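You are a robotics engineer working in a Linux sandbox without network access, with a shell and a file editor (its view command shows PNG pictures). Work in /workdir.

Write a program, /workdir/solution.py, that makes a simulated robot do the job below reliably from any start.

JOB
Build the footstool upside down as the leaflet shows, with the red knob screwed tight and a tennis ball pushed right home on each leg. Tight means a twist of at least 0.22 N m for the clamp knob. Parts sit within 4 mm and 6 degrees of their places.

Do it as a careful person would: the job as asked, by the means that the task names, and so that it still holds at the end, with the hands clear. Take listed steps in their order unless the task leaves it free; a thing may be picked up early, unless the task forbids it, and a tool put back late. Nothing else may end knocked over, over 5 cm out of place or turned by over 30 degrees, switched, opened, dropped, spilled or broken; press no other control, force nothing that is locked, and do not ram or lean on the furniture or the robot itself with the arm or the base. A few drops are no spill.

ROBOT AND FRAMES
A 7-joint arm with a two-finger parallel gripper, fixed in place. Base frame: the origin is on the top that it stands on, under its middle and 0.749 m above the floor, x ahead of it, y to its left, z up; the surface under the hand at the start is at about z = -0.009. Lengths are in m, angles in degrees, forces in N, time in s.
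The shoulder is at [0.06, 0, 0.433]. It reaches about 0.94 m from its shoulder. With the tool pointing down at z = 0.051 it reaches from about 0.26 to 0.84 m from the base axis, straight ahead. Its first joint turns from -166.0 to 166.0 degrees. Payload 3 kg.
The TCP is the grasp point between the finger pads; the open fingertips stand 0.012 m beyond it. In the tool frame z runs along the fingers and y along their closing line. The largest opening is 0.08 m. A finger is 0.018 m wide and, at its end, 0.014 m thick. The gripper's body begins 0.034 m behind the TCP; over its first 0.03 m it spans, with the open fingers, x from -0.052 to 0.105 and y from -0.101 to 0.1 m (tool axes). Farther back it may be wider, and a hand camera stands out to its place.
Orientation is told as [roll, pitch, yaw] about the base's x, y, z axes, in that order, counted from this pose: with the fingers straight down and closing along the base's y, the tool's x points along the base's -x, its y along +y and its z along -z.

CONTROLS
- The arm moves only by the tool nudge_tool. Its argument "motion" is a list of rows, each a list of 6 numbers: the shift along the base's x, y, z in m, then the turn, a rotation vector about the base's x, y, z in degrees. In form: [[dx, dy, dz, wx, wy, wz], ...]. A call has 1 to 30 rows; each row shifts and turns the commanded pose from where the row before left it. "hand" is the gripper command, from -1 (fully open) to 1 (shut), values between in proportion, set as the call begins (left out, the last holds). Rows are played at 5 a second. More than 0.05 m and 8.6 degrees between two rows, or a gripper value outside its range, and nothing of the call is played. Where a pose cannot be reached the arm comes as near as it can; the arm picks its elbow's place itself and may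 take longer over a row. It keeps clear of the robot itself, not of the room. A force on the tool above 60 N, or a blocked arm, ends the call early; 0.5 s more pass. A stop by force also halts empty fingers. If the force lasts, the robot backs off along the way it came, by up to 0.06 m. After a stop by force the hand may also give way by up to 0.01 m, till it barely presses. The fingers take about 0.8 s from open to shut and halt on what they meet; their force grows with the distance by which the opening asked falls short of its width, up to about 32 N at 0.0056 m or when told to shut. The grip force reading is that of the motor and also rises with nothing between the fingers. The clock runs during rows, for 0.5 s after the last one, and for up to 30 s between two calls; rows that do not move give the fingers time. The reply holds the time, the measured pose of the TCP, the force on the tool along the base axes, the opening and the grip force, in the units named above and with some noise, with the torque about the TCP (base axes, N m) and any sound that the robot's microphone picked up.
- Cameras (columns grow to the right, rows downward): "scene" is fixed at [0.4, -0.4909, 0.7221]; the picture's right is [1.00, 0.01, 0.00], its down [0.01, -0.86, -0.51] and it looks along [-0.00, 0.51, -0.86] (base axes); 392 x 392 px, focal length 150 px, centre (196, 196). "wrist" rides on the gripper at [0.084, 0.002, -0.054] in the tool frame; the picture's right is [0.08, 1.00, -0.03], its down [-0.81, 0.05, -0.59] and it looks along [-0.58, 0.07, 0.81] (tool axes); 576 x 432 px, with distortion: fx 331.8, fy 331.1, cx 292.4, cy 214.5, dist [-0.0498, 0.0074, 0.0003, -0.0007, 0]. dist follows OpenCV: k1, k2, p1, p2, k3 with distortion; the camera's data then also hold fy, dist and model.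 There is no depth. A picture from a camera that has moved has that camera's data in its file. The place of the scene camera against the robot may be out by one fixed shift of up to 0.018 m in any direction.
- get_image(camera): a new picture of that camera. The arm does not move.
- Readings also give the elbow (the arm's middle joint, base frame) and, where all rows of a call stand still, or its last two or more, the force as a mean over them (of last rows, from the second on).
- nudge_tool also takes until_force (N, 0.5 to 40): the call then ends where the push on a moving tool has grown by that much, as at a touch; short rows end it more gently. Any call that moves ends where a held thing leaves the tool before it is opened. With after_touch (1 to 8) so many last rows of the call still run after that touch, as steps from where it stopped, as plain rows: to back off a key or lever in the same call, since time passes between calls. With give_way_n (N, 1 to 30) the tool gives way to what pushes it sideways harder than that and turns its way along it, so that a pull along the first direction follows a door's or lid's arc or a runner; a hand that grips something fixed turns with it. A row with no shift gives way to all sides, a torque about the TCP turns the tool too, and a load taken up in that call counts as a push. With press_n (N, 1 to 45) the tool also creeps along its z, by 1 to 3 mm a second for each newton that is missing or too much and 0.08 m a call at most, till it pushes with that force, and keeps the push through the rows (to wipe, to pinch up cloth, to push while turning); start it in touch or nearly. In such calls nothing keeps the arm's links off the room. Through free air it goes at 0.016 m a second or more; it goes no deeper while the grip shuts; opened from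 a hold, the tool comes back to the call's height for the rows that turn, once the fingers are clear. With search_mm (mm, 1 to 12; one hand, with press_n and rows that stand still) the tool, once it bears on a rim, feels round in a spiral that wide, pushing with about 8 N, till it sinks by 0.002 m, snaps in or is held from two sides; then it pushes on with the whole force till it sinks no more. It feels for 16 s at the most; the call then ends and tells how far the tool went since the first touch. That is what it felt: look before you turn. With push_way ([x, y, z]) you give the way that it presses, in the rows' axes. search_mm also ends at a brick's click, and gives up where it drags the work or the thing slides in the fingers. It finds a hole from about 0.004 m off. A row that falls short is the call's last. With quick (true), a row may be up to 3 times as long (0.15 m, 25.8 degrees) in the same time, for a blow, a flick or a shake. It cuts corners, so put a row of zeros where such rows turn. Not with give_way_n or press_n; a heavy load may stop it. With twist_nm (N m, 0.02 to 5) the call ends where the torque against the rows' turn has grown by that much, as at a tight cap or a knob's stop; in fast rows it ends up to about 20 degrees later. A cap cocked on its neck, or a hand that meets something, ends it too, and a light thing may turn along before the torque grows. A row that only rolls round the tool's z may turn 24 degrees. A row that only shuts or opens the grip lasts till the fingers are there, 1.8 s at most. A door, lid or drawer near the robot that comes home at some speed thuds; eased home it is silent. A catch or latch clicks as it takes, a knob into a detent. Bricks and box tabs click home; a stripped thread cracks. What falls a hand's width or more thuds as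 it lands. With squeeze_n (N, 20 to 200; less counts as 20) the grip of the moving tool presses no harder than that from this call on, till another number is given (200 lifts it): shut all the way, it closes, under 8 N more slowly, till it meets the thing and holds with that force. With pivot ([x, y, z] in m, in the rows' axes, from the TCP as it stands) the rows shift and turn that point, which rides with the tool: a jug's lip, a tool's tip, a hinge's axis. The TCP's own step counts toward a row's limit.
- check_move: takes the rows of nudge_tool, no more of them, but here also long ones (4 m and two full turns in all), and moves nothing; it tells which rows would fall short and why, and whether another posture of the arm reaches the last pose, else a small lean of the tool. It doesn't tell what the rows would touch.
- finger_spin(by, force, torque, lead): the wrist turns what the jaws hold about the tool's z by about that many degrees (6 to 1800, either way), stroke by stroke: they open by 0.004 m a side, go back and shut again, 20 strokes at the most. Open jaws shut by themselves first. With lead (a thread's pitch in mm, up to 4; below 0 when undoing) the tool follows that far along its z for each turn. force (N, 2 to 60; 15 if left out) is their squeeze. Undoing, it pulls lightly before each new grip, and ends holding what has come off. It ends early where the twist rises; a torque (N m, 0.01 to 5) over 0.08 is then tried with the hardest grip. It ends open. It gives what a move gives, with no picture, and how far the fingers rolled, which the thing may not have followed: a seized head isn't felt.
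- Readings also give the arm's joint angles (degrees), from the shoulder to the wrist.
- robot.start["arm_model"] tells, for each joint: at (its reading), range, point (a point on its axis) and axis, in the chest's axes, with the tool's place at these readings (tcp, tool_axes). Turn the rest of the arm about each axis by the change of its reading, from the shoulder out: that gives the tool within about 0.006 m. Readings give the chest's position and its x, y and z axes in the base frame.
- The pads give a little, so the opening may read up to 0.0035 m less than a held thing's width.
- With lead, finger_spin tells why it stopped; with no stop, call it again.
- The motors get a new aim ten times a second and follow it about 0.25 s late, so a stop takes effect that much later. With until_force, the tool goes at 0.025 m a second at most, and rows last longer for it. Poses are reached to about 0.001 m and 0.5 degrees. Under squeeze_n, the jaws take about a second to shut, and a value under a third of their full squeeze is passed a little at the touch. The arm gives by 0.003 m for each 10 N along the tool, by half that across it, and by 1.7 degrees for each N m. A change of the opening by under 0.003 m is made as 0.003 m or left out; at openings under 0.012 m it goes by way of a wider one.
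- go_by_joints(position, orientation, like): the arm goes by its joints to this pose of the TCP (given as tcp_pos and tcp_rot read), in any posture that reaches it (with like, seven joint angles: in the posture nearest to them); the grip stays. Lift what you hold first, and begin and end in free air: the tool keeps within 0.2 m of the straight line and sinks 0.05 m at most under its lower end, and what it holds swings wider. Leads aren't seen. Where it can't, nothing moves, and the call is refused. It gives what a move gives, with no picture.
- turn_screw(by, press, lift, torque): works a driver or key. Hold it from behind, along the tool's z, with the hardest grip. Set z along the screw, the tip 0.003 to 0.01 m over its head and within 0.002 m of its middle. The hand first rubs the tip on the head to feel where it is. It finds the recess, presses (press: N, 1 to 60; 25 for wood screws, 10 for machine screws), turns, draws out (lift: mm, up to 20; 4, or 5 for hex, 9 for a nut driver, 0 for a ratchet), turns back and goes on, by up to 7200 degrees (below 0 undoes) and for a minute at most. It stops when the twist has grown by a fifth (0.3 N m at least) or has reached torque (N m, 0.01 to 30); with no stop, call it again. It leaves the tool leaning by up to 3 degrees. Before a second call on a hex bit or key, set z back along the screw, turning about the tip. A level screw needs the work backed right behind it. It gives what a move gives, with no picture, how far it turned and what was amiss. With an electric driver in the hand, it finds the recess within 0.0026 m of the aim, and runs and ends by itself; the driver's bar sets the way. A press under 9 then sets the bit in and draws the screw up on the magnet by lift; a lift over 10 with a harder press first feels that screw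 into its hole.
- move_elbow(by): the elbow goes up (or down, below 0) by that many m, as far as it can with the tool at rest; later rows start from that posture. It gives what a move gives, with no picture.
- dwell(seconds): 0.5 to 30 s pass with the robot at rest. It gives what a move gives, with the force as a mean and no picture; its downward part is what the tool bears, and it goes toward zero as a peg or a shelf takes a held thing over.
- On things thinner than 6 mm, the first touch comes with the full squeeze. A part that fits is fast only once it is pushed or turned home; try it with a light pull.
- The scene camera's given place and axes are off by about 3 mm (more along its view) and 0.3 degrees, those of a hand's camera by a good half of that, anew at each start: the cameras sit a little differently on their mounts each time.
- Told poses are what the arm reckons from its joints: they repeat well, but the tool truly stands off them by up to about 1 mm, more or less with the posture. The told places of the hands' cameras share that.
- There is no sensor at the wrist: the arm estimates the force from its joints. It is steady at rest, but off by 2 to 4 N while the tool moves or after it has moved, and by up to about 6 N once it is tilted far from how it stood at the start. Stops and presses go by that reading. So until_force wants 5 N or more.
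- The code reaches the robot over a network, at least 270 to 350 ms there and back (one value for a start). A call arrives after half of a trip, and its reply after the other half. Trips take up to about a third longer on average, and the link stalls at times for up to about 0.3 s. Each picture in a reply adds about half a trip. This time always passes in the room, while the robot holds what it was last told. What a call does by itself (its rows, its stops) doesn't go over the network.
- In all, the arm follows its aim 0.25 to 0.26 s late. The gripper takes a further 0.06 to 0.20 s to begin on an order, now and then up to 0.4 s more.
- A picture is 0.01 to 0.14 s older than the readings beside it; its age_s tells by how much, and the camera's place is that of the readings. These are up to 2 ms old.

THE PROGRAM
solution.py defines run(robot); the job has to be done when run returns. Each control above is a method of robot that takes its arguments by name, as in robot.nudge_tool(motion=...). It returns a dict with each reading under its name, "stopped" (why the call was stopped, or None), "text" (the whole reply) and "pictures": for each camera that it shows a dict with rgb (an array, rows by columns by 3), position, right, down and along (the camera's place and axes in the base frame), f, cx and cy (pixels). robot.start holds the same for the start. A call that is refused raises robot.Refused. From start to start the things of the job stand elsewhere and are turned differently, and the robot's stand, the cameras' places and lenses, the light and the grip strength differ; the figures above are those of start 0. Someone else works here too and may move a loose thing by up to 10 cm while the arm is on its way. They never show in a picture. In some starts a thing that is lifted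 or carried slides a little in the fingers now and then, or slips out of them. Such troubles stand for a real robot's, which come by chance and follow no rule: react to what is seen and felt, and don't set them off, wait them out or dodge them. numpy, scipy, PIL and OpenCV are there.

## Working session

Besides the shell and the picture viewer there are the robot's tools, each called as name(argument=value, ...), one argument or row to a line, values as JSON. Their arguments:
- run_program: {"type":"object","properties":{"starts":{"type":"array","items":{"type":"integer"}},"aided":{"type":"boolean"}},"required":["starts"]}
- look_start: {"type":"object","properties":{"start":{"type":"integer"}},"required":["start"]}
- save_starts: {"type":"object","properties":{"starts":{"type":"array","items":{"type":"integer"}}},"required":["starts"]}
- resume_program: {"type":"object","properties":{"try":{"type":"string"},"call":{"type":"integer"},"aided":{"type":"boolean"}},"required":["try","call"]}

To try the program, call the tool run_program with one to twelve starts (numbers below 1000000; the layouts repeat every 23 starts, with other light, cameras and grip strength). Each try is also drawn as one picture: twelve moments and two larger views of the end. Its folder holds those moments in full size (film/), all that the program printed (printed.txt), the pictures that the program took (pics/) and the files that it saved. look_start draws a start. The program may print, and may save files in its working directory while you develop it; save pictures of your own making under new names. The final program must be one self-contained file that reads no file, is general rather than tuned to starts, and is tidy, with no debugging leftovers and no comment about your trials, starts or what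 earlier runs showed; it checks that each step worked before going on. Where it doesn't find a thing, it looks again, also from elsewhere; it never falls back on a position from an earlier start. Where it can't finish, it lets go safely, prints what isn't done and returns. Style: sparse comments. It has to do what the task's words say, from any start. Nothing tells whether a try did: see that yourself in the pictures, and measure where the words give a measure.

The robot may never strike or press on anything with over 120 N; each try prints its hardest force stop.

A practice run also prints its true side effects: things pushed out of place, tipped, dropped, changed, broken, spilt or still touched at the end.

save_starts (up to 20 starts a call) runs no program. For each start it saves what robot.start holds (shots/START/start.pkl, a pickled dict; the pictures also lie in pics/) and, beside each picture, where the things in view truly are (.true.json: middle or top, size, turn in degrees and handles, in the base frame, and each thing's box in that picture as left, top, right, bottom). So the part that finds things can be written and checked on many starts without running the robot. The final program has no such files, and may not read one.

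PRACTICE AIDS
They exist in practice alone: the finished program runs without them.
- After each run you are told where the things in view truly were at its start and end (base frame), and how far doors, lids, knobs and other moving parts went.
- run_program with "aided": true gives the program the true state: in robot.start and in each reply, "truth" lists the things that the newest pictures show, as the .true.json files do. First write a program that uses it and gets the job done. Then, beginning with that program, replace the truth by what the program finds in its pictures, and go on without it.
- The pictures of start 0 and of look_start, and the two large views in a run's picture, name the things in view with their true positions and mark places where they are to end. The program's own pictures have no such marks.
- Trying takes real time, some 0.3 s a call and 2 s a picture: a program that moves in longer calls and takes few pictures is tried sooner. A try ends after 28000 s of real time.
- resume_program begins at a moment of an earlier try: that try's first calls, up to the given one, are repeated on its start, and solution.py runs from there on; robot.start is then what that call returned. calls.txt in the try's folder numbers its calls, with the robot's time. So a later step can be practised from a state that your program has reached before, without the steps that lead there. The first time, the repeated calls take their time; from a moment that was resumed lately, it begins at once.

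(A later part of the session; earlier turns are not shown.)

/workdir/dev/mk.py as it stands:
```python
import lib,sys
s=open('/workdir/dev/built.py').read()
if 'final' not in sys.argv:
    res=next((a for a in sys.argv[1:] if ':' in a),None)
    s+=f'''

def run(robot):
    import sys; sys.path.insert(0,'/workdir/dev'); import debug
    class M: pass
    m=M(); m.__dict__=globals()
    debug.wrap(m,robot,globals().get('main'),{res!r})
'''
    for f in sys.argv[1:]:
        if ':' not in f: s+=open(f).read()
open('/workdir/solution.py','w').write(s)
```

```bash
cd /workdir/dev && cat src/6_job.py | head -420
```

```text
# ---------------------------------------------------------------- the job

STEPS = [('leg', i) for i in range(4)] + [('brace', 0), ('knob', 0)] + [('ball', i) for i in range(4)]
LEG_TOP = SOCKET_FLOOR + LEG_LENGTH
# Heights on the stool: where a part ends, where it begins to go on, and how far it slides on freely.
HOME = {'leg': SOCKET_FLOOR, 'brace': 0.105, 'knob': 0.12, 'ball': LEG_TOP - 0.024}
ENTRY = {'leg': SOCKET_RIM, 'brace': LEG_TOP, 'knob': ROD_TOP, 'ball': LEG_TOP + BALL_MIDDLE}
REST = dict(HOME, knob=0.127)
SLACK = {'leg': 0.022, 'brace': 0.012, 'knob': 0.0028, 'ball': 0.043}
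PROUD = {'leg': 0.004, 'brace': 0.006, 'knob': 0.013, 'ball': 0.05}
HOVER = {'leg': 0.05, 'brace': 0.03, 'knob': 0.03, 'ball': 0.03}
SQUEEZE = {'leg': 36, 'brace': 36, 'knob': 24, 'ball': 20}
GRIP_HEIGHT = {'leg': 0.128, 'brace': 0.012, 'knob': 0.02, 'ball': 0.0}
GRIP_WIDTH = {'leg': 0.018, 'brace': 0.04, 'knob': 0.031, 'ball': 0.06}
OPENING = {kind: width + 0.02 for kind, width in GRIP_WIDTH.items()}


def width_at(thing, point):
    if thing.kind == 'brace' and norm(point - thing.p) > 0.05:
        return RING_WIDTH
    return LEG_WIDTH if thing.kind == 'leg' and norm(point - thing.p) < LEG_SHOULDER else GRIP_WIDTH[thing.kind]


def between_pads(thing):
    """Shutting fingers centre a part and set it square to their closing line."""
    if thing.kind == 'ball':
        return replace(thing, p=thing.p * [1, 0, 1])
    grip, rot = thing.p - dot(thing.p, thing.axis) * thing.axis, swing(thing.axis, unit(thing.axis * [1, 0, 1]))
    return thing.moved(rot, grip * [1, 0, 1] - rot @ grip)


class Job:
    def __init__(self, robot):
        self.arm = Arm(robot)
        self.seat = self.leaflet = None
        self.loose = []
        self.holders = []
        self.clearings = []  # flat spots from which a part has been taken
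        self.misses = []  # place and closing line of grips that came to nothing
        self.placed = []  # steps whose part is on the stool
        self.done = []  # steps whose part is also fast
        self.held = None  # in the tool frame
        self.fallen = False  # the last part reached the stool by slipping out of the fingers
        self.setbacks = 0  # in the present step

    # ---- what is where

    @property
    def table(self):
        return self.seat.p[2] if self.seat else 0.0

    def goal(self, kind, index, height=None):
        spot = SOCKETS[index] * (kind in ('leg', 'ball'))
        return replace(self.seat, kind=kind, p=self.seat.place(spot + UP * (HOME[kind] if height is None else height)))

    def fixtures(self):
        return [t for t in (self.seat, self.leaflet) if t] + [self.goal(*step) for step in self.placed]

    def missing(self, kind):
        return sum(step[0] == kind and step not in self.placed for step in STEPS)

    def obstacles(self, floor=0.0, but=None):
        floor = self.table + floor if self.leaflet else LEAFLET[2] + 0.02
        things = [t for t in self.fixtures() + self.loose + self.holders if t is not but]
        return STAND + [ground(floor)] + [distance for t in things for distance in solids(t)]

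    def in_hand(self):
        return self.held.moved(self.arm.tool, self.arm.tcp)

    def shape(self):
        """The hand as it is now, with room for a held leg to slide down."""
        held = [self.held] if self.held else []
        return hand_shape(self.arm.gap, *held, *[replace(t, p=t.p - 0.02 * t.axis) for t in held if t.kind == 'leg'])

    def lose(self, thing, why):
        below = at_height(thing.middle, self.table + BALL_MIDDLE * (thing.kind == 'ball'))
        self.loose.insert(0, Thing(thing.kind, below))
        raise Setback(f'the {thing.kind} {why}')

    def check_grip(self):
        gone = 'left the tool' in str(self.arm.reply['stopped'])
        if self.held and (gone or self.arm.gap < 0.55 * GRIP_WIDTH[self.held.kind]):
            thing, self.held = self.in_hand(), None
            step = STEPS[len(self.done)]
            if apart(thing.p, self.goal(*step).p) > 0.04:
                self.lose(thing, 'slipped out of the fingers')
            self.placed.append(step)
            self.fallen = thing.kind != 'knob'
            raise Setback(f'the {thing.kind} slipped out of the fingers above its place')

    def travel(self, q):
        for _ in range(3):
            stops = route(self.arm.q, q, self.shape(), self.obstacles(0.015))
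            if stops:
                break
            self.arm.rise(0.06, step=0.01)
        else:
            raise Setback('there is no clear way')
        for stop in stops:
            stopped = self.arm.glide(stop) if self.held else self.arm.go(stop)
            self.check_grip()
            if stopped:
                raise Setback('the arm met something on its way')

    # ---- looking

    def look(self, point, distance=0.3, earlier=()):
        """A view of the point along a free line of sight, at an angle to the earlier views."""
        yaws, pitches = combinations(np.arange(0, 360, 15), np.arange(-40, 51, 10))
        tools = attitude(yaws, pitches)
        sights = tools @ self.arm.sight
        places = point - distance * sights - tools @ self.arm.camera
        cost, q = postures(places[:, None], tools, self.shape(), self.obstacles(), self.arm.q, room=0.015)
        cost += np.abs(pitches) / 10 + np.abs(between(sights, -UP) - 30) / 10
        cost += 300 * np.maximum(self.table + 0.2 - places[:, 2], 0)
        cost += min(self.setbacks, 3) * np.cos(np.radians(yaws + 137 * self.setbacks))  # another side for each new try
        for view in earlier:
            cost += np.maximum(36 + 8 * len(earlier) - between(sights, unit(point - view.eye)), 0) / 2
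        lines = point - sights[:, None] * np.linspace(0.04, distance, 14)[:, None]
        for obstacle in self.obstacles(-1):
            if obstacle(point) > 0.02:
                cost += 8 * (obstacle(lines).min(1) < 0.02)
        if not np.isfinite(cost.min()):
            raise Setback('there is no place to look from')
        self.travel(q[cost.argmin()])
        return self.arm.view()

    def look_round(self, point, distance=0.3, count=2):
        views = []
        for _ in range(count):
            views.append(self.look(point, distance, views))
        return views

    def sweep(self, offset=0):
        """Pictures of everything within reach, from high above."""
        views = []
        for azimuth in np.linspace(-100, 100, 6)[::1 if self.arm.q[0] < 0 else -1] - offset:
            for q in ([azimuth, -28, 0, 122, 0, 100, 0], [azimuth * 0.85, -15, 0, 115, 0, 115, 0]):
                self.travel(np.array(q, float))
                views.append(self.arm.view())
        return views

    def take_stock(self, views, centre, radius, kinds=tuple(HOME), anyhow=None):
        """Brings the list of loose parts up to date and returns those that the views show."""
        seen = []
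        for kind in filter(self.missing, kinds):
            found = detect(kind, views, centre, radius, self.table, self.seat.scale, self.fixtures(), kind == anyhow)
            found = found[:self.missing(kind)]
            if kind == anyhow == 'ball':
                found = [with_hole(t, views, self.fixtures() + [f for f in found if f is not t]) for t in found]
            if kind == anyhow == 'brace':
                found = [with_hub(t, views, self.fixtures()) for t in found]
            unseen = [t for t in self.loose if t.kind == kind and all(apart(t.middle, f.middle) > 0.02 for f in found)]
            unseen.sort(key=lambda t: (t.support == 0, -apart(t.p, centre)))
            self.loose = [t for t in self.loose if t.kind != kind] + (found + unseen)[:self.missing(kind)]
            seen += found
        return seen

    def calibrate(self, seat, views, height=0.01):
        self.arm.mount[:] = 0
        return fit(seat, views, leeway(height=height, yaw=5, scale=0.03), reach=0.01, calibrate=True)

    def survey(self):
        self.seat = self.leaflet = None
        self.arm.move(at_height(self.arm.tcp, max(self.arm.tcp[2], 0.43)), step=0.04)
        views = []
        for offset in (0, 20):
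            views += self.sweep(offset)
            guesses = candidates('seat', views, SHOULDER + [0.2, 0, 0], 0.9, 0.0, 1.0)[:4]
            seat = best(self.calibrate(guess, views) for guess in guesses)
            if seat and seat.support > SURE['seat']:
                self.seat = self.calibrate(seat, views)
                balls = [t.p for t in self.take_stock(views, self.seat.p, 0.55, ('leg', 'ball')) if t.kind == 'ball']
                if balls:
                    break
        else:
            raise Setback('the seat or the balls are nowhere to be seen')
        views += self.look_round(np.median(balls, 0), 0.65)
        self.leaflet = find_leaflet(views, self.seat, np.median(balls, 0))
        self.gauge(views)
        self.holders = [Thing('cup' if t.kind == 'leg' else 'peg', at_height(t.p, self.table + TRAY_FLOOR))
                        for t in self.take_stock(views, self.seat.p, 0.55) if t.kind in ('leg', 'ball')]

    def above(self, point, rise, yaws=range(0, 360, 15)):
        """Takes the empty hand, as upright as it gets, to a place from where it can sink to the point."""
        yaws, pitches = combinations(yaws, [0, 5, -5, 10, -10, 20, -20, 30, 40])
        tools = self.seat.rot @ attitude(yaws, pitches)
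        ways = np.tile([point + rise * UP, point], (len(tools), 1, 1))
        cost, q = postures(ways, tools, self.shape(), self.obstacles(), self.arm.q)
        cost += np.abs(pitches) / 3
        if not np.isfinite(cost.min()):
            raise Setback('the hand cannot get above the work')
        self.travel(q[cost.argmin()])
        self.arm.settle(ways[0, 0], tools[cost.argmin()])

    def gauge(self, views):
        """Measures the seat, and with it the camera's mount, in pictures with the wrist turned."""
        arm = self.arm
        self.above(self.seat.place(UP * (ROD_TOP + 0.03)), 0.04)
        upright, close = arm.q.copy(), []
        for roll in (100, -45, -190):
            q = np.append(upright[:6], roll)
            if clearance(q, hand_shape(WIDE), self.obstacles()) > 0.01:
                self.travel(q)
                close.append(arm.view())
        self.seat = self.calibrate(self.seat, views + close)

    def track_seat(self, view):
        """Follows the seat in a new picture and tells whether that shows it."""
        screens = self.fixtures() + [self.in_hand()] if self.held else self.fixtures()
        for yaw in (0, -5, -10, -15, 5, -20, -25):
            seat = fit(replace(self.seat, rot=self.seat.rot @ turn(2, yaw)), [view], leeway(0.003, yaw=2), screens)
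            if seat.support > 0.7 and len(view.outline(seat, screens)[0]) > 30:
                self.seat = seat
                return True
        return False

    def find_seat(self):
        """Looks for the seat round its last place; its sockets keep their numbers."""
        views = []
        for distance in (0.4, 0.45, 0.55, 0.6):
            views.append(self.look(self.seat.middle, distance, views))
            fits = []
            for guess in [self.seat] + candidates('seat', views, self.seat.p, 0.2, self.table, self.seat.scale)[:3]:
                quarters = np.round(heading(guess.rot[:, 0] @ self.seat.rot) / 90)
                guess = replace(guess, rot=guess.rot @ turn(2, -90 * quarters))
                rot = guess.rot @ self.seat.rot.T
                built = [self.goal(*step).moved(rot, guess.p - rot @ self.seat.p) for step in self.placed]
                fits.append(fit(guess, views, leeway(yaw=5), built, reach=0.008))
            seat = best(fits)
            if len(views) > 1 and seat.support > 0.55:
                self.seat = seat
                return
        raise Setback('the seat is not to be seen')

    def find(self, kind):
        """A loose part of that kind as it lies now, and the views that show it. One that got lost comes first."""
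        parts = [t for t in self.loose if t.kind == kind]
        parts.sort(key=lambda t: (t.support > 0, apart(t.p, SHOULDER) + len(self.missed(t))))
        place = parts[0].middle if parts else self.seat.middle

        def search(views, centre, radius):
            found = self.take_stock(views, centre, radius + 0.09 * (kind == 'brace'), anyhow=kind)
            found = [t for t in found if t.kind == kind and all(apart(t.middle, p.middle) > 0.015 for p in parts[1:])]
            return sorted(found, key=lambda t: apart(t.middle, centre))

        for distance, count, radius in ((0.3, 2, 0.14), (0.45, 3, 0.3), (None, None, 0.75)):
            views = self.look_round(place, distance, count) if distance else self.sweep()
            for thing in search(views, place, radius)[:2]:
                if count == 2 and thing.tilt < 5 and apart(thing.middle, place) < 0.05:
                    return thing, views
                closer = self.look_round(thing.middle, 0.28, 3) + views[:count or 0]
                for confirmed in search(closer, thing.middle, 0.14):
                    return confirmed, closer
        self.loose = [t for t in self.loose if t not in parts[:1]]
        raise Setback(f'the {kind} is nowhere to be seen')

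    def inspect(self, kind, index):
        """How far a part stands above its place on the stool. If it is not there, it counts as loose again."""
        for thorough in (False, True)[self.fallen:]:
            views = self.look_round(self.goal(kind, index).middle, 0.3, 3) if thorough else [self.arm.view()]
            if not any(map(self.track_seat, views)):
                self.find_seat()
            goal = self.goal(kind, index)
            others = [self.seat] + [self.goal(*s) for s in self.placed if s not in ((kind, index), ('brace', 0))]
            freedom = leeway(0.001, 0.004, lean=1.5 * (kind == 'leg'), yaw=kind == 'brace')
            guesses = [replace(goal, p=goal.p + rise * UP) for rise in np.arange(0, PROUD[kind], 0.012)]
            seen = best(fit(guess, views, freedom, others, 0.008) for guess in (guesses if thorough else guesses[:1]))
            rise = seen.p[2] - goal.p[2]
            sure = seen.support > 0.45 if thorough else seen.support > 0.65 and apart(seen.p, goal.p) < 0.003
            if sure and -0.005 < rise < PROUD[kind]:
                return rise
        self.placed.remove((kind, index))
        self.fallen = False
        return self.lose(goal, 'is not in its place')

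    # ---- taking a part

    def missed(self, thing):
        return [line for place, line in self.misses if apart(place, thing.middle) < 0.01]

    def plan_placing(self, held, index):
        """Cost and posture for holding a part above its entry, from where it can sink to its place."""
        kind = held.kind
        goal = self.goal(kind, index, 0.0)
        tools = goal.rot @ turn(2, np.arange(0, 360, 90 if kind == 'brace' else 10)) @ held.rot.T
        heights = np.linspace(ENTRY[kind] + HOVER[kind], REST[kind], 3)
        ways = goal.place(np.outer(heights, UP)) - (tools @ held.p)[:, None]
        cost, q = postures(ways, tools, hand_shape(OPENING[kind]), self.obstacles(), self.arm.q)
        return cost.min(), q[cost.argmin()]

    def grips(self, thing, short, by_ring):
        """TCP places and tool axes with which the fingers get round a part, and how makeshift each grip is."""
        kind, lying = thing.kind, thing.tilt > 15
        frame, yaws, pitches = turn(2, heading(outward(thing.p))), np.arange(0, 360, 15), np.arange(-160, 161, 10)
        heights = [GRIP_HEIGHT[kind]]
        if by_ring:
            frame, yaws, pitches = thing.rot, np.arange(45, 360, 90), np.arange(-175, 180, 10)
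            heights = [RING_HEIGHT / 2]
        elif kind == 'brace':
            frame, yaws, pitches = thing.rot, np.arange(0, 360, 90), np.arange(-12, 13, 3)
        elif lying and kind != 'ball':
            frame = swing(UP, thing.axis) @ turn(2, heading(thing.axis))
            heights = [0.135, 0.115, 0.095, 0.065, 0.04, 0.015] if kind == 'leg' else [0.013]
        heights, yaws, pitches = combinations(heights, yaws, pitches)
        tools = frame @ attitude(yaws, pitches)
        rings = turn(2, yaws - 45 + 180 * (pitches < 0)) @ SOCKETS[0]
        tcp = thing.place(np.outer(heights, UP) + by_ring * rings) + short * unit(SHOULDER - thing.p)
        tcp -= (0.002 * (kind == 'ball') + 0.006 * by_ring) * tools[:, :, 2]
        lowest = thing.hull[:, 2].min() + depth(fingertips(OPENING[kind]), tools)
        lift = np.maximum(lowest - tcp[:, 2], 0) * (kind != 'brace' or by_ring)
        tcp[:, 2] += lift
        ok = (lift < 0.007) & (between(tools[:, :, 2], -UP) < 66)
        ok &= np.abs(tools[:, :, 1] @ thing.axis) < 0.85
        ok &= body_clearance(tcp, tools, [ground(self.table + 0.008), *solids(thing)]) > 0
        return tcp[ok], tools[ok], 11000 * short + by_ring * (5 + 500 * (thing.hull[:, 2].max() - tcp[ok, 2]))

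    def plan_grip(self, thing, index):
        """Posture before the approach, TCP place and tool axes of the best grip."""
        kind = thing.kind
        styles = [(0, False), (0.005, False), (0.009, False)] + [(0, True)] * (kind == 'brace')
        tcp, tools, makeshift = map(np.concatenate, zip(*(self.grips(thing, *style) for style in styles)))
        back = tools[:, :, 2] * (0.08 if kind == 'ball' else 0.06)
        ways = np.stack([tcp - back, tcp - back / 2, tcp, tcp + 0.06 * UP], 1)
        cost, q = postures(ways, tools, hand_shape(OPENING[kind]), self.obstacles(-0.02, thing), self.arm.q)
        axes = thing.axis @ tools
        cost += between(axes, -UP) * np.where(axes[:, 0] < 0, 0.5, 0.3) * (3 if kind == 'brace' else 1)
        cost += makeshift + 200 * np.abs(tools[:, 2, 1]) ** 3
        cost += sum(8 * (tools[:, :, 1] @ line) ** 2 for line in self.missed(thing))
        judged = np.zeros(len(cost), bool)
        while np.isfinite(cost).any():
            i = cost.argmin()
            if judged[i]:
                return q[i], tcp[i], tools[i]
            alike = ~judged & (between(axes, axes[i]) < 2) & (norm(tcp - tcp[i]) < 0.015)
            cost[alike] += min(self.plan_placing(thing.moved(tools[i].T, -tcp[i] @ tools[i]), index)[0], 70)
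            judged |= alike
        self.misses.append((thing.middle, UP))
        if apart(thing.p, SHOULDER) > 0.8:
            self.draw_tray(thing)
        raise Setback(f'the {kind} cannot be gripped where it is')

    def drag(self, grip, shift):
        """Slides what it finds at that grip point over the table."""
        arm = self.arm
        self.above(grip, 0.08)
        arm.open(0.055)
        arm.move(grip, step=0.005, until_force=8)
        arm.shut(20)
        caught = arm.gap > 0.008
        if caught:
            arm.move(arm.tcp + shift, step=0.003)
        arm.open(0.055)
        arm.rise(0.08)
        return caught

    def draw_tray(self, thing):
        """Draws the tray of a part that is out of reach a little nearer, by an empty peg."""
        near = [t for t in self.holders + self.loose if apart(t.p, thing.p) < 0.2]
        shift = -0.025 * outward(thing.p)
        for peg in sorted(near, key=lambda t: apart(t.p, SHOULDER)):
            empty = peg.kind == 'peg' and all(apart(peg.p, t.p) > 0.04 for t in self.loose)
            if empty and self.drag(peg.p + UP * (FINGERTIP + 0.003), shift):
                for t in near:
                    t.p = t.p + shift
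                return

    def make_room(self):
        """Slides the seat a little outward if the arm cannot stand upright over its middle."""
        shift = min(0.325 - apart(self.seat.p, SHOULDER), 0.04) * outward(self.seat.p)
        if dot(shift, outward(self.seat.p)) > 0.01:
            socket = max(self.seat.place(SOCKETS + UP * (SOCKET_RIM - 0.01)), key=lambda p: apart(p, SHOULDER))
            if self.drag(socket, shift):
                self.seat = replace(self.seat, p=self.seat.p + shift)
            self.find_seat()
            if apart(self.seat.p, SHOULDER) < 0.305:
                raise Setback('the seat is still too near')

    def seize(self, thing, views, index):
        arm, kind = self.arm, thing.kind
        q, tcp, tool = self.plan_grip(thing, index)
        self.misses.append((thing.middle, tool[:, 1]))
        arm.open(OPENING[kind])
        self.travel(q)
        others = [t for t in self.fixtures() + self.loose + self.holders if t is not thing]
        lean = 3 * (kind != 'ball') if thing.tilt > 5 else 1.5 * (kind == 'leg')
        views.append(arm.view())
        fine = fit(thing, views, leeway(0.005, 0.002, lean, yaw=3 if kind == 'brace' else lean), others)
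        if fit(fine, views[-1:], leeway(0.0007, 0.0007), others, reach=0.002).support < 0.4:
            if len(self.missed(thing)) == 1:
                raise Setback(f'the {kind} has been moved')
            fine = thing
        tcp = fine.place((tcp - thing.p) @ thing.rot / thing.scale)
        if kind == 'brace':
            tool = fine.rot @ thing.rot.T @ tool
        ahead = tool[:, 2]
        arm.settle(tcp - ahead * dot(tcp - arm.tcp, ahead), tool)
        arm.move(tcp + 0.002 * (kind == 'brace') * ahead, tool, step=0.004, until_force=8)
        if dot(tcp - arm.tcp, ahead) > {'leg': 0.012, 'ball': 0.009}.get(kind, 0.006):
            raise Setback(f'something is in the way of the fingers at the {kind}')
        arm.shut(SQUEEZE[kind])
        if abs(arm.gap - width_at(fine, tcp) * thing.scale) > 0.004:
            arm.open(OPENING[kind])
            raise Setback(f'the fingers missed the {kind}')
        self.loose.remove(thing)
        self.misses.pop()
        self.held = between_pads(fine.moved(arm.tool.T, -arm.tcp @ arm.tool))

    def fetch(self, kind, index):
        """Picks up a part of that kind and returns it as it lay."""
        self.arm.open(WIDE)
        thing, views = self.find(kind)
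        self.seize(thing, views, index)
        if kind in ('brace', 'knob') and thing.tilt < 3 and thing.p[2] < self.table + 2 * TRAY_FLOOR:
            self.clearings.append(thing.p)
        self.lift()
        return thing

    def lift(self):
        """Lifts the gripped part. If the jaws close up meanwhile it is sliding out, and is set back at once."""
```

```bash
cd /workdir/dev && sed -n 420,700p src/6_job.py; awk 'length>120{print FILENAME": "FNR}' src/*.py
```

```text
        """Lifts the gripped part. If the jaws close up meanwhile it is sliding out, and is set back at once."""
        arm, gap = self.arm, self.arm.gap
        arm.rise(0.065, step=0.01)
        self.check_grip()
        if arm.gap < 0.97 * gap:
            arm.rise(-0.065, step=0.005, until_force=6)
            thing = self.in_hand()
            self.let_go()
            self.lose(thing, 'was sliding out of the fingers')

    def put_down(self):
        """Sets the held part down on a clear spot, as nearly upright as the hand allows."""
        arm, held = self.arm, self.held
        spots = self.seat.place(circle(0.1, SEAT_TOP, 4)) if held.kind == 'leg' else np.array(self.clearings)
        if not len(spots):
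            spots = at_height(arm.tcp, self.table)[None]
        if held.kind == 'brace':
            spots = np.vstack([spots, spots - 0.04 * outward(spots)])
        which, yaws, pitches = combinations(np.arange(len(spots)), np.arange(0, 360, 20), np.arange(-100, 91, 10))
        tools = attitude(yaws, pitches + np.degrees(np.arctan2(held.axis[0], -held.axis[2])) % 10)
        tcp = spots[which] - tools @ held.middle
        tcp[:, 2] = spots[which, 2] + depth(np.vstack([held.hull, fingertips(arm.gap)]), tools)
        ok = body_clearance(tcp, tools, [ground(self.table + 0.008)]) > 0
        tcp, tools = tcp[ok], tools[ok]
        ways = np.stack([tcp + 0.05 * UP, tcp + 0.004 * UP, tcp - 0.05 * tools[:, :, 2]], 1)
        cost, q = postures(ways, tools, hand_shape(OPENING[held.kind], held), self.obstacles(-0.02), arm.q)
        tilt = between(tools @ held.axis, UP)
        if held.kind == 'leg':  # one that would not stand is laid flat
            tilt = np.minimum(tilt, 10 + np.abs(tilt - 90))
        i = np.argmin(cost + tilt + 100 * (apart(tcp, SHOULDER) - 0.5) ** 2)
        if not np.isfinite(cost[i]):
            raise Setback(f'there is no room to set the {held.kind} down')
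        self.travel(q[i])
        arm.move(tcp[i] - 0.008 * UP, tools[i], step=0.0025, until_force=6)
        self.check_grip()
        self.loose.insert(0, replace(self.in_hand(), support=0.0))
        self.let_go()
        arm.move(ways[i, 2], step=0.01)

    # ---- fitting a part

    def bring(self, index):
        for trusting in (False, True):
            cost, q = self.plan_placing(self.held, index)
            if not np.isfinite(cost):
                raise Setback(f'the {self.held.kind} cannot be brought to its place')
            self.travel(q)
            before = self.seat
            if not self.track_seat(self.arm.view()) and not trusting:
                self.find_seat()
            elif apart(before.p, self.seat.p) < 0.01:
                return

    def line_up(self, index, offset):
        """Holds the part upright just above its entry, shifted across and along the closing line."""
        arm, thing = self.arm, self.in_hand()
        goal = self.goal(thing.kind, index, ENTRY[thing.kind] + HOVER[thing.kind] - 0.015)
        tool = swing(thing.axis, UP) @ arm.tool
        if thing.kind == 'brace':
            tool = turn(2, 45 - (heading(thing.rot[:, 0] @ goal.rot) + 45) % 90) @ tool
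        tcp = goal.p - tool @ self.held.p + np.dot(offset, [np.cross(tool[:, 1], UP), tool[:, 1]])
        if tcp[2] > arm.tcp[2]:
            arm.rise(tcp[2] - arm.tcp[2] + 0.003, step=0.01)
        arm.settle(tcp, tool)
        self.check_grip()

    def sink(self, index):
        """Lowers the part till it bears on something and tells whether that is where it should."""
        arm, kind = self.arm, self.held.kind

        def short():
            self.check_grip()
            return self.in_hand().p[2] - self.goal(kind, index, REST[kind]).p[2]

        for _ in range(5):
            before = short()
            if not arm.rise(-before - 0.008, step=0.0025, until_force=8) and short() < -0.0065:
                raise Setback(f'the {kind} found nothing to bear on')
            if short() > SLACK[kind]:
                arm.press(12)
            if not SLACK[kind] < short() < before - 0.002:
                break
        return short() <= SLACK[kind]

    def sound(self, index):
        """Feels how far the held leg has slid down, by standing it beside its socket."""
        arm, floor = self.arm, self.goal('leg', index).p[2]
        self.line_up(index, (0, np.copysign(0.034, dot(self.seat.p - arm.tcp, arm.tool[:, 1]))))
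        arm.rise(floor - self.in_hand().p[2], step=0.0025, until_force=6)
        self.check_grip()
        self.held.p += (floor - self.in_hand().p[2]) * UP @ arm.tool

    def let_go(self):
        self.arm.open(OPENING[self.held.kind])
        self.held = None

    def withdraw(self):
        self.arm.move(at_height(self.arm.tcp, max(self.table + 0.25, self.arm.tcp[2] + 0.03)))

    def insert(self, kind, index):
        """Takes a part, turning it upright first if need be, and slides it to its place."""
        for _ in range(4):
            lying = not self.held and self.fetch(kind, index).tilt > 15
            awkward = lying and (kind == 'knob' or kind == 'leg' and norm(self.held.p) < LEG_SHOULDER)
            if not awkward and np.isfinite(self.plan_placing(self.held, index)[0]):
                break
            self.put_down()
        else:
            raise Setback(f'the {kind} cannot be turned upright')
        self.bring(index)
        self.arm.snapped = False
        offsets = [(0, 0), (4, 0), (-4, 0), (0, 3), (0, -3), (8, 0), (-8, 0), (12, 0), (-12, 0), (16, 0), (-16, 0)]
        for count, offset in enumerate({'leg': offsets[:1] + offsets, 'knob': offsets[:5]}.get(kind, offsets[:7])):
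            if (kind, count) == ('leg', 1):
                self.sound(index)
            self.line_up(index, np.array(offset) / 1000)
            if self.sink(index):
                self.let_go()
                self.placed.append((kind, index))
                self.withdraw()
                return
        self.line_up(index, (0, 0))
        self.put_down()
        raise Setback(f'the {kind} did not go on')

    def take_off(self, kind, index):
        """A part that fell into its place may have jammed, so it is taken off to be fitted properly."""
        self.arm.open(WIDE)
        thing = self.goal(kind, index, HOME[kind] + max(self.inspect(kind, index), 0))
        self.placed.remove((kind, index))
        self.loose.append(thing)
        try:
            self.seize(thing, [], index)
        except Setback:
            self.placed.append((kind, index))
            self.loose.remove(thing)
            raise
        self.fallen = False
        self.arm.rise(ENTRY[kind] + HOVER[kind] - HOME[kind], step=0.005)
        self.check_grip()

    def spin_knob(self):
        """Runs the knob down by its top, where the hand can turn above the legs."""
        arm = self.arm
        height = UP * (self.seat.scale * LEG_TOP - PALM + 0.003)
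        arm.open(OPENING['knob'])
        self.above(self.seat.p + height, 0.06)
        for _ in range(6):
            arm.settle(self.seat.p + height, swing(arm.tool[:, 2], -UP) @ arm.tool)
            stopped = arm.call('finger_spin', arm.aim, by=540, force=20, torque=0.2, lead=0.1)
            if stopped or not self.track_seat(arm.view()):
                break
        arm.open(OPENING['knob'])
        self.withdraw()

    def tighten(self, squeeze, least):
        """Short strokes between the legs, till two of them have taken a twist of `least`."""
        arm, twists = self.arm, []
        yaw = 90 * round((heading(outward(self.seat.p) @ self.seat.rot) + 45) / 90) + 12
        self.above(self.seat.place(UP * (LEG_TOP - PALM + 0.01)), 0.06, [yaw])
        for _ in range(7):
            arm.settle(self.goal('knob', 0).place(UP * GRIP_HEIGHT['knob']), self.seat.rot @ attitude(yaw, 0))
            twists.append(self.stroke(squeeze))
            tight = sum(twist > least for twist in twists) == 2
            free = len(twists) > 2 and max(twists) < 0.12
            if tight or free or not self.track_seat(arm.view()):
                break
        self.withdraw()
        return tight

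    def stroke(self, squeeze):
        """Turns the knob a little, pressing down so that the seat stays, and returns the twist that this took."""
        arm, twists, idle = self.arm, [], self.arm.twist
        stopped = arm.shut(squeeze)
        while not stopped and len(twists) < 8 and abs(arm.gap - GRIP_WIDTH['knob']) < 0.005:
            stopped = arm.call('nudge_tool', arm.aim, motion=[[0, 0, 0, 0, 0, -3]], press_n=8)
            twists.append(arm.twist)
        arm.open(OPENING['knob'])
        if len(twists) < 8:
            raise Setback('the fingers have no steady hold on the knob')
        return np.mean(twists[1:]) - (idle + arm.twist) / 2

    def screw_knob(self):
        """A hard grip on the stiff stool makes the arm shudder, so the squeeze grows only as needed."""
        for squeeze, least in ((30, 0.32), (32, 0.31), (35, 0.3), (38, 0.28), (38, 0.26), (38, 0.24)):
            self.spin_knob()
            if self.inspect('knob', 0) < 0.004 and self.tighten(squeeze, least):
                return
        raise Setback('the knob does not get tight')

    def press_ball(self, index):
        """Pushes on the ball with shut fingers, harder and harder, till it snaps home."""
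        arm = self.arm
        top = self.goal('ball', index).place(UP * BALL_RADIUS)
        arm.shut(20)
        if between(arm.tool[:, 2], -UP) > 5 or apart(arm.tcp, top) > 0.02:
            self.above(top + FINGERTIP * UP, 0.06)
        corner = np.array([np.clip(-0.05 * arm.tool[2, 0], -0.008, 0.008), 0, FINGERTIP])
        tcp = top - arm.tool @ corner
        arm.settle(at_height(tcp, arm.tcp[2]), arm.tool)
        arm.move(tcp - 0.004 * UP, step=0.004, until_force=8)
        for push in [0.001] + [0.006] * 12:
            if arm.load > (15 if arm.snapped else 50) or arm.rise(-min(push, (56 - arm.load) / 3500), step=0.003):
                break
        self.withdraw()
        if self.inspect('ball', index) > 0.003 and not arm.snapped:
            raise Setback('the ball is not home')

    def fit_part(self, kind, index):
        if self.fallen and self.setbacks < 5:
            self.take_off(kind, index)
        if (kind, index) not in self.placed:
            self.insert(kind, index)
        self.inspect(kind, index)
        self.fallen = False
        if kind == 'knob':
            self.screw_knob()
        if kind == 'ball':
            self.press_ball(index)
        self.done.append((kind, index))

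    # ---- the whole job

    def persist(self, tries, action, *arguments):
        """Tries an action again after each setback and tells whether it worked in the end."""
        self.setbacks = 0
        while self.setbacks < tries:
            try:
                action(*arguments)
                return True
            except (Setback, ValueError) as setback:
                self.setbacks += 1
                print(f'Setback: {setback}.')
                with suppress(Setback):
                    self.back_off()
        return False

    def back_off(self):
        arm = self.arm
        if self.held:
            self.withdraw()
            self.check_grip()
        else:
            arm.move(arm.tcp + 0.06 * unit(0.3 * UP - arm.tool[:, 2]))

    def stand_clear(self):
        if self.held:
            with suppress(Setback):
                self.put_down()
        if self.held:
            self.arm.move(at_height(self.arm.tcp, self.table), step=0.01, until_force=6)
            self.let_go()
        self.withdraw()

    def build(self):
        if self.persist(3, self.survey):
            self.persist(2, self.make_room)
            for step in STEPS:
                if not self.persist(8, self.fit_part, *step):
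                    break
        self.persist(2, self.stand_clear)
        left = [f'{kind} {index + 1}' if kind in ('leg', 'ball') else kind for kind, index in STEPS[len(self.done):]]
        print(f'Not done: {", ".join(left)}.' if left else 'The footstool is built.')


def run(robot):
    Job(robot).build()
```

```bash
cd /workdir/dev && cat src/5_arm.py; python3 mk.py; python3 -m pyflakes built.py 2>&1 | head
```

```text
# ---------------------------------------------------------------- the arm's postures and ways

SHOULDER = np.array([0.06, 0.0, 0.433])
UPPER, CRANK, FORE, WRIST, TOOL = 0.316, 0.0825, 0.384, 0.088, 0.207
LIMITS = np.array([[-164, 164], [-99, 99], [-164, 164], [34, 174], [-164, 164], [-33, 179], [-209, 119]], float)
TWISTS = np.array([0, *np.outer([8, 18, 30, 45, 60, 75, 90, 105], [1, -1]).ravel()])
FINGERTIP, PALM, WIDE = 0.012, 0.034, 0.08


def outward(p):
    return unit((p - SHOULDER) * [1, 1, 0])


def forward(q):
    """TCP, tool axes, and the centres of balls that cover the forearm and the elbow."""
    upper = turn(2, q[..., 0]) @ turn(1, q[..., 1]) @ turn(2, q[..., 2])
    fore = upper @ turn(1, q[..., 3])
    hand = fore @ turn(2, q[..., 4]) @ turn(1, q[..., 5])
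    elbow = SHOULDER + upper @ [CRANK, 0, UPPER]
    wrist = elbow + fore @ [-CRANK, 0, FORE]
    links = [wrist - d * fore[..., 2] for d in (0, 0.2, 0.26, 0.32)]
    links += [wrist - d * fore[..., 2] + 0.07 * hand[..., 1] for d in (0, 0.07, 0.14)]
    links += [elbow + d * fore[..., 1] for d in (-0.05, 0.05)]
    return wrist + hand @ [-WRIST, 0, TOOL], hand @ turn(2, q[..., 6]), np.stack(links, -2)


def inverse(tcp, tool, twist):
    """Joint angles for a pose, and how far the elbow swings out, with the wrist set `twist` round the tool's axis."""
    def angle(u, v, axis):
        return np.degrees(np.arctan2(dot(np.cross(u, v), axis), dot(u, v)))

    def lean(own, other, length):
        return np.arccos((own ** 2 + reach ** 2 - other ** 2) / (2 * own * reach)) + np.arctan2(CRANK, length)

    z = tool[..., 2]
    hub = tcp - TOOL * z - SHOULDER
    a, b = np.hypot(UPPER, CRANK), np.hypot(FORE, CRANK)
    twist = np.radians(twist)[..., None]
    pin = unit(np.cross(z, np.cross(np.cross(UP, hub), z)))
    pin = np.cos(twist) * pin + np.sin(twist) * np.cross(z, pin)
    wrist = hub + WRIST * np.cross(pin, z)
    reach, line = np.clip(norm(wrist), 0.1, a + b - 1e-6)[..., None], unit(wrist)
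    left = unit(np.cross(UP, line))
    over = np.cross(line, left)
    leans = lean(a, b, UPPER), -lean(b, a, FORE)
    u, v, w = (dot(pin, axis)[..., None] for axis in (over, left, line))
    swivel = np.arctan2(u, v) + np.arcsin(np.clip(w / np.tan(leans[1]) / np.hypot(u, v), -1, 1))
    hinge = np.cos(swivel) * left + np.sin(swivel) * over
    upper, fore = (np.cos(x) * line + np.sin(x) * np.cross(line, hinge) for x in leans)
    first = unit(np.cross(UP, upper) + 1e-9 * hinge)
    first *= np.sign(dot(first, hinge))[..., None]
    return np.stack([angle(np.array([0.0, 1.0, 0.0]), first, UP), angle(UP, upper, first), angle(first, hinge, upper),
                     angle(upper, fore, hinge) % 360, angle(hinge, pin, fore), angle(fore, z, pin),
                     (angle(pin, tool[..., 1], z) + 225) % 360 - 225], -1), np.degrees(swivel[..., 0])


# Balls (x, y, z, radius) in the tool frame that cover the gripper's body and its camera.
BODY = np.array([(x, y, -0.049, 0.015) for x in (-0.01, 0.01) for y in np.linspace(-0.087, 0.087, 9)]
                + [(0, y, -0.08, 0.032) for y in np.linspace(-0.075, 0.075, 5)]
                + [(0.093, 0, -0.068, 0.03), (0.065, 0, -0.1, 0.025)]
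                + [(-0.035, y, -0.085, 0.025) for y in (-0.05, 0, 0.05)]
                + [(0, 0, z, 0.052) for z in (-0.13, -0.18, -0.24)])


def body_clearance(tcp, tools, obstacles):
    centres = tcp[:, None] + BODY[:, :3] @ np.swapaxes(tools, 1, 2)
    return np.min([(distance(centres) - BODY[:, 3]).min(1) for distance in obstacles], 0)


def fingertips(gap):
    return block([-0.009, 0.009], [-gap / 2 - 0.012, gap / 2 + 0.012], [FINGERTIP])


def depth(points, tools):
    """How far below the TCP these points of the tool frame reach."""
    return -(tools[:, 2] @ points.T).min(1)


def hand_shape(gap, *held):
    """Balls that cover the whole hand and what it holds."""
    finger = ((0.007, 0.003, 0.009), (0.01, -0.012, 0.011), (0.014, -0.027, 0.013))
    balls = [(0, side * (gap / 2 + y), z, r) for side in (-1, 1) for y, z, r in finger]
    for thing in held:
        for a, b, r in RODS[thing.kind]:
            balls += [(*p, r) for p in thing.place(np.linspace(a, b, 1 + int(norm(b - a) / 0.02)))]
    return np.vstack([BODY, balls])


def rod(a, b, radius):
    def distance(p):
        along = np.clip((p - a) @ (b - a) / max(dot(b - a, b - a), 1e-9), 0, 1)
        return norm(p - a - along[..., None] * (b - a)) - radius
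    return distance


def box(centre, half, rot=np.eye(3)):
    def distance(p):
        d = np.abs((p - centre) @ rot) - half
        return norm(np.maximum(d, 0)) + np.minimum(d.max(-1), 0)
    return distance


def ground(z):
    return lambda p: p[..., 2] - z


def drum(top, radius):
    return lambda p: np.maximum(apart(p, top) - radius, p[..., 2] - top[2])


def solids(thing):
    """Distance functions of a thing as an obstacle."""
    if thing.kind == 'leaflet':
        return [box(thing.place([0, -0.019, 0.128]), [0.215, 0.01, 0.155], thing.rot @ turn(0, -30)),
                box(thing.place([0, 0.04, 0.08]), [0.18, 0.055, 0.08], thing.rot)]
    if thing.kind in HOLDERS:
        return [drum(thing.p + UP * HOLDERS[thing.kind][0], HOLDERS[thing.kind][1])]
    rods = [rod(thing.place(a), thing.place(b), r) for a, b, r in RODS[thing.kind]]
    return rods + [drum(thing.middle, SEAT_RADIUS * thing.scale)] * (thing.kind == 'seat')


STAND = [drum(at_height(SHOULDER, 0.5), 0.1), drum(np.array([-0.165, 0.175, 2.0]), 0.04),
         box([-0.025, 0.04, 0.05], [0.178, 0.178, 0.05])]


def clearance(q, shape, obstacles):
    tcp, tool, links = forward(q)
    centres = np.concatenate([tcp[..., None, :] + shape[:, :3] @ np.swapaxes(tool, -1, -2), links], -2)
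    radii = np.append(shape[:, 3], np.full(links.shape[-2], 0.06))
    return np.min([(distance(centres) - radii).min(-1) for distance in obstacles], 0)


def postures(ways, tools, shape, obstacles, now, room=0.0):
    """For each way (TCP places under one attitude) the cost of its best posture, and that posture at its start."""
    tcp = ways[:, None] + np.zeros((len(TWISTS), 1, 1))
    tool = np.broadcast_to(tools[:, None, None], tcp.shape + (3,))
    q, swivel = inverse(tcp, tool, TWISTS[:, None])
    swivel = np.abs(swivel).max(2)
    reached, axes, _ = forward(q)
    slack = np.minimum(q - LIMITS[:, 0], LIMITS[:, 1] - q).min((2, 3))
    ok = (norm(reached - tcp).max(2) < 5e-4) & (np.abs(axes - tool).max((2, 3, 4)) < 4e-3) & (slack > 1.5)
    ok &= np.abs(np.diff(q, axis=2)).max((2, 3), initial=0) < 45
    ok &= swivel < 50
    clear = np.full(ok.shape, -1.0)
    clear[ok] = clearance(q[ok], shape, obstacles).min(-1) - room
    cost = swivel / 10 + np.abs(TWISTS) / 100 + np.maximum(12 - slack, 0) / 2 + np.maximum(0.02 - clear, 0) * 600
    cost += np.abs(q[:, :, 0] - now).max(-1) / 100
    cost[clear < -0.002] = np.inf
    return cost.min(1), q[np.arange(len(q)), cost.argmin(1), 0]


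def route(start, goal, shape, obstacles):
    """Postures to pass through: the direct way if it is clear, else the lowest detour that is; None if none is."""
    def crowding(a, b):
        share = np.linspace(0, 1, 40)
        clear = clearance(a + share[:, None] * (b - a), shape, obstacles)
        wanted = np.minimum(0.029, np.minimum(clear[0] + 0.1 * share, clear[-1] + 0.1 * (1 - share))) - 0.004
        blocked = clear.min() < min(clear[0], clear[-1], 0.008) - 0.004
        return np.inf if blocked else 2000 * np.max(wanted - clear, initial=0)

    def ascents(q):
        tcp, tool, _ = forward(q)
        lifts = np.outer([0.025, 0.05, 0.08, 0.12, 0.17, 0.23], UP)
        if apart(tcp, SHOULDER) < 0.32:  # the elbow cannot fold enough to rise straight up here
            lifts = np.vstack([lifts + slant * lifts[:, 2:] * outward(tcp) for slant in (0, 1.2, 0.6)])
        cost, vias = postures(tcp + lifts[:, None], np.tile(tool, (len(lifts), 1, 1)), shape, obstacles, q)
        ways = [[q]] + [[q, via] for via in vias[np.isfinite(cost)]]
        high = np.array([heading(tcp - SHOULDER), -5, 0, 115, 0, 70, q[6]])
        ways += [ways[-1] + [via] for via in (ways[-1][-1] - 12 * np.eye(7)[1], (ways[-1][-1] + high) / 2, high)]
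        heights = [forward(np.array(way))[0][:, 2].max() for way in ways]
        return [(0.3 * len(way) + 30 * z * z + sum(map(crowding, way, way[1:])) / 4, way)
                for way, z in zip(ways, heights)]

    least, stops = np.inf, None
    pairs = sorted(product(ascents(start), ascents(goal)), key=lambda pair: pair[0][0] + pair[1][0])
    for (up, first), (down, last) in pairs:
        cost = up + down + (up + down < least and crowding(first[-1], last[-1]))
        if cost < least:
            least, stops = cost, first + last[::-1]
    return stops and [q for a, b in zip(stops, stops[1:]) for q in stretches(a, b)]


def stretches(a, b):
    """Splits a move by joints into parts that each keep near the straight line, so that the arm takes no other way."""
    path = forward(np.linspace(a, b, 9))[0]
    if norm(path - np.linspace(path[0], path[-1], 9)).max() < 0.045:
        return [b]
    return stretches(a, (a + b) / 2) + stretches((a + b) / 2, b)


# ---------------------------------------------------------------- the robot

class Setback(Exception):
    """A step did not work; it may be tried again."""


class Arm:
    def __init__(self, robot):
        self.robot = robot
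        self.mount = np.zeros(6)
        self.snapped = False
        self.read(robot.start)
        self.aim = self.tcp, self.tool  # the commanded pose, from which rows count
        first = self.view()
        self.camera = (first.eye - self.tcp) @ self.tool
        self.sight = unit(first.told_axes @ [0, -0.1, 1]) @ self.tool

    def read(self, reply):
        self.reply = reply
        self.tcp = np.array(reply['tcp_pos'], float)
        self.tool = Rotation.from_euler('xyz', reply['tcp_rot'], degrees=True).as_matrix() @ DOWN
        self.q = np.array(reply['joint angles'], float)
        self.gap = reply['finger_gap']
        self.load, self.twist = reply['wrist_force'][2], reply['wrist_torque'][2]
        self.snapped |= 'snap' in reply.get('text', '')

    def call(self, control, aim, **arguments):
        """Returns why the call was stopped, if it was."""
        try:
            self.read(getattr(self.robot, control)(**arguments))
        except self.robot.Refused as refusal:
            raise Setback(f'{control} was refused: {refusal}') from refusal
        arrived = norm(self.tcp - aim[0]) < 0.0016 and np.abs(self.tool - aim[1]).max() < 0.012
        self.aim = aim if arrived and not self.reply['stopped'] else (self.tcp, self.tool)
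        return self.reply['stopped']

    def view(self):
        picture = self.robot.get_image(camera='wrist')['pictures']['wrist']
        return View(picture, self.tcp, self.tool, self.gap, self.mount)

    def move(self, tcp, tool=None, step=0.02, turn_step=6.0, **options):
        tool = self.aim[1] if tool is None else tool
        way = np.append(tcp - self.aim[0], turned(self.aim[1], tool))
        rows = int(np.clip(np.ceil(max(norm(way[:3]) / step, norm(way[3:]) / turn_step)), 1, 30))
        return self.call('nudge_tool', (tcp, tool), motion=[(way / rows).tolist()] * rows, **options)

    def rise(self, height, **options):
        return self.move(self.aim[0] + height * UP, **options)

    def settle(self, tcp, tool):
        for _ in range(2):
            if norm(tcp - self.aim[0]) > 0.0003 or np.abs(tool - self.aim[1]).max() > 0.002:
                self.move(tcp, tool)

    def hold_still(self, rows, **options):
        return self.call('nudge_tool', self.aim, motion=[[0.0] * 6] * rows, **options)

    def open(self, gap):
        for _ in range(4):
            if abs(gap - self.gap) < 0.002 or not self.hold_still(1, hand=float(1 - 2 * gap / WIDE), squeeze_n=200):
                return

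    def shut(self, squeeze):
        return self.hold_still(1, hand=1.0, squeeze_n=squeeze)

    def press(self, force, rows=8):
        return self.hold_still(rows, press_n=force, push_way=[0, 0, -1])

    def go(self, q):
        tcp, tool, _ = forward(q)
        angles = Rotation.from_matrix(tool @ DOWN).as_euler('xyz', degrees=True).tolist()
        return self.call('go_by_joints', (tcp, tool), position=tcp.tolist(), orientation=angles, like=q.tolist())

    def glide(self, q):
        """The same way as `go`, but slowly."""
        tcp, tool, _ = forward(np.linspace(self.q, q, 21))
        rows = 20 * max(norm(np.diff(tcp, axis=0)).max() / 0.018, norm(turned(tool[:-1], tool[1:])).max() / 6)
        for part in np.array_split(np.linspace(self.q, q, int(rows) + 2)[1:], int(rows) // 20 + 1):
            tcp, tool = (np.concatenate([[now], later]) for now, later in zip(self.aim, forward(part)))
            motion = np.hstack([np.diff(tcp, axis=0), turned(tool[:-1], tool[1:])])
            stopped = self.call('nudge_tool', (tcp[-1], tool[-1]), motion=motion.tolist())
            if not stopped and np.abs(self.q - part[-1])[3:].max() > 6:
                with suppress(Setback):
                    stopped = self.go(part[-1])
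            if stopped:
                return stopped
        return None
python3.13: No module named pyflakes
```

```bash
cd /workdir/dev && python3 mk.py && tail -12 ../solution.py
```

```text
        print(f'Not done: {", ".join(left)}.' if left else 'The footstool is built.')


def run(robot):
    Job(robot).build()


def run(robot):
    import sys; sys.path.insert(0,'/workdir/dev'); import debug
    class M: pass
    m=M(); m.__dict__=globals()
    debug.wrap(m,robot,globals().get('main'),None)
```

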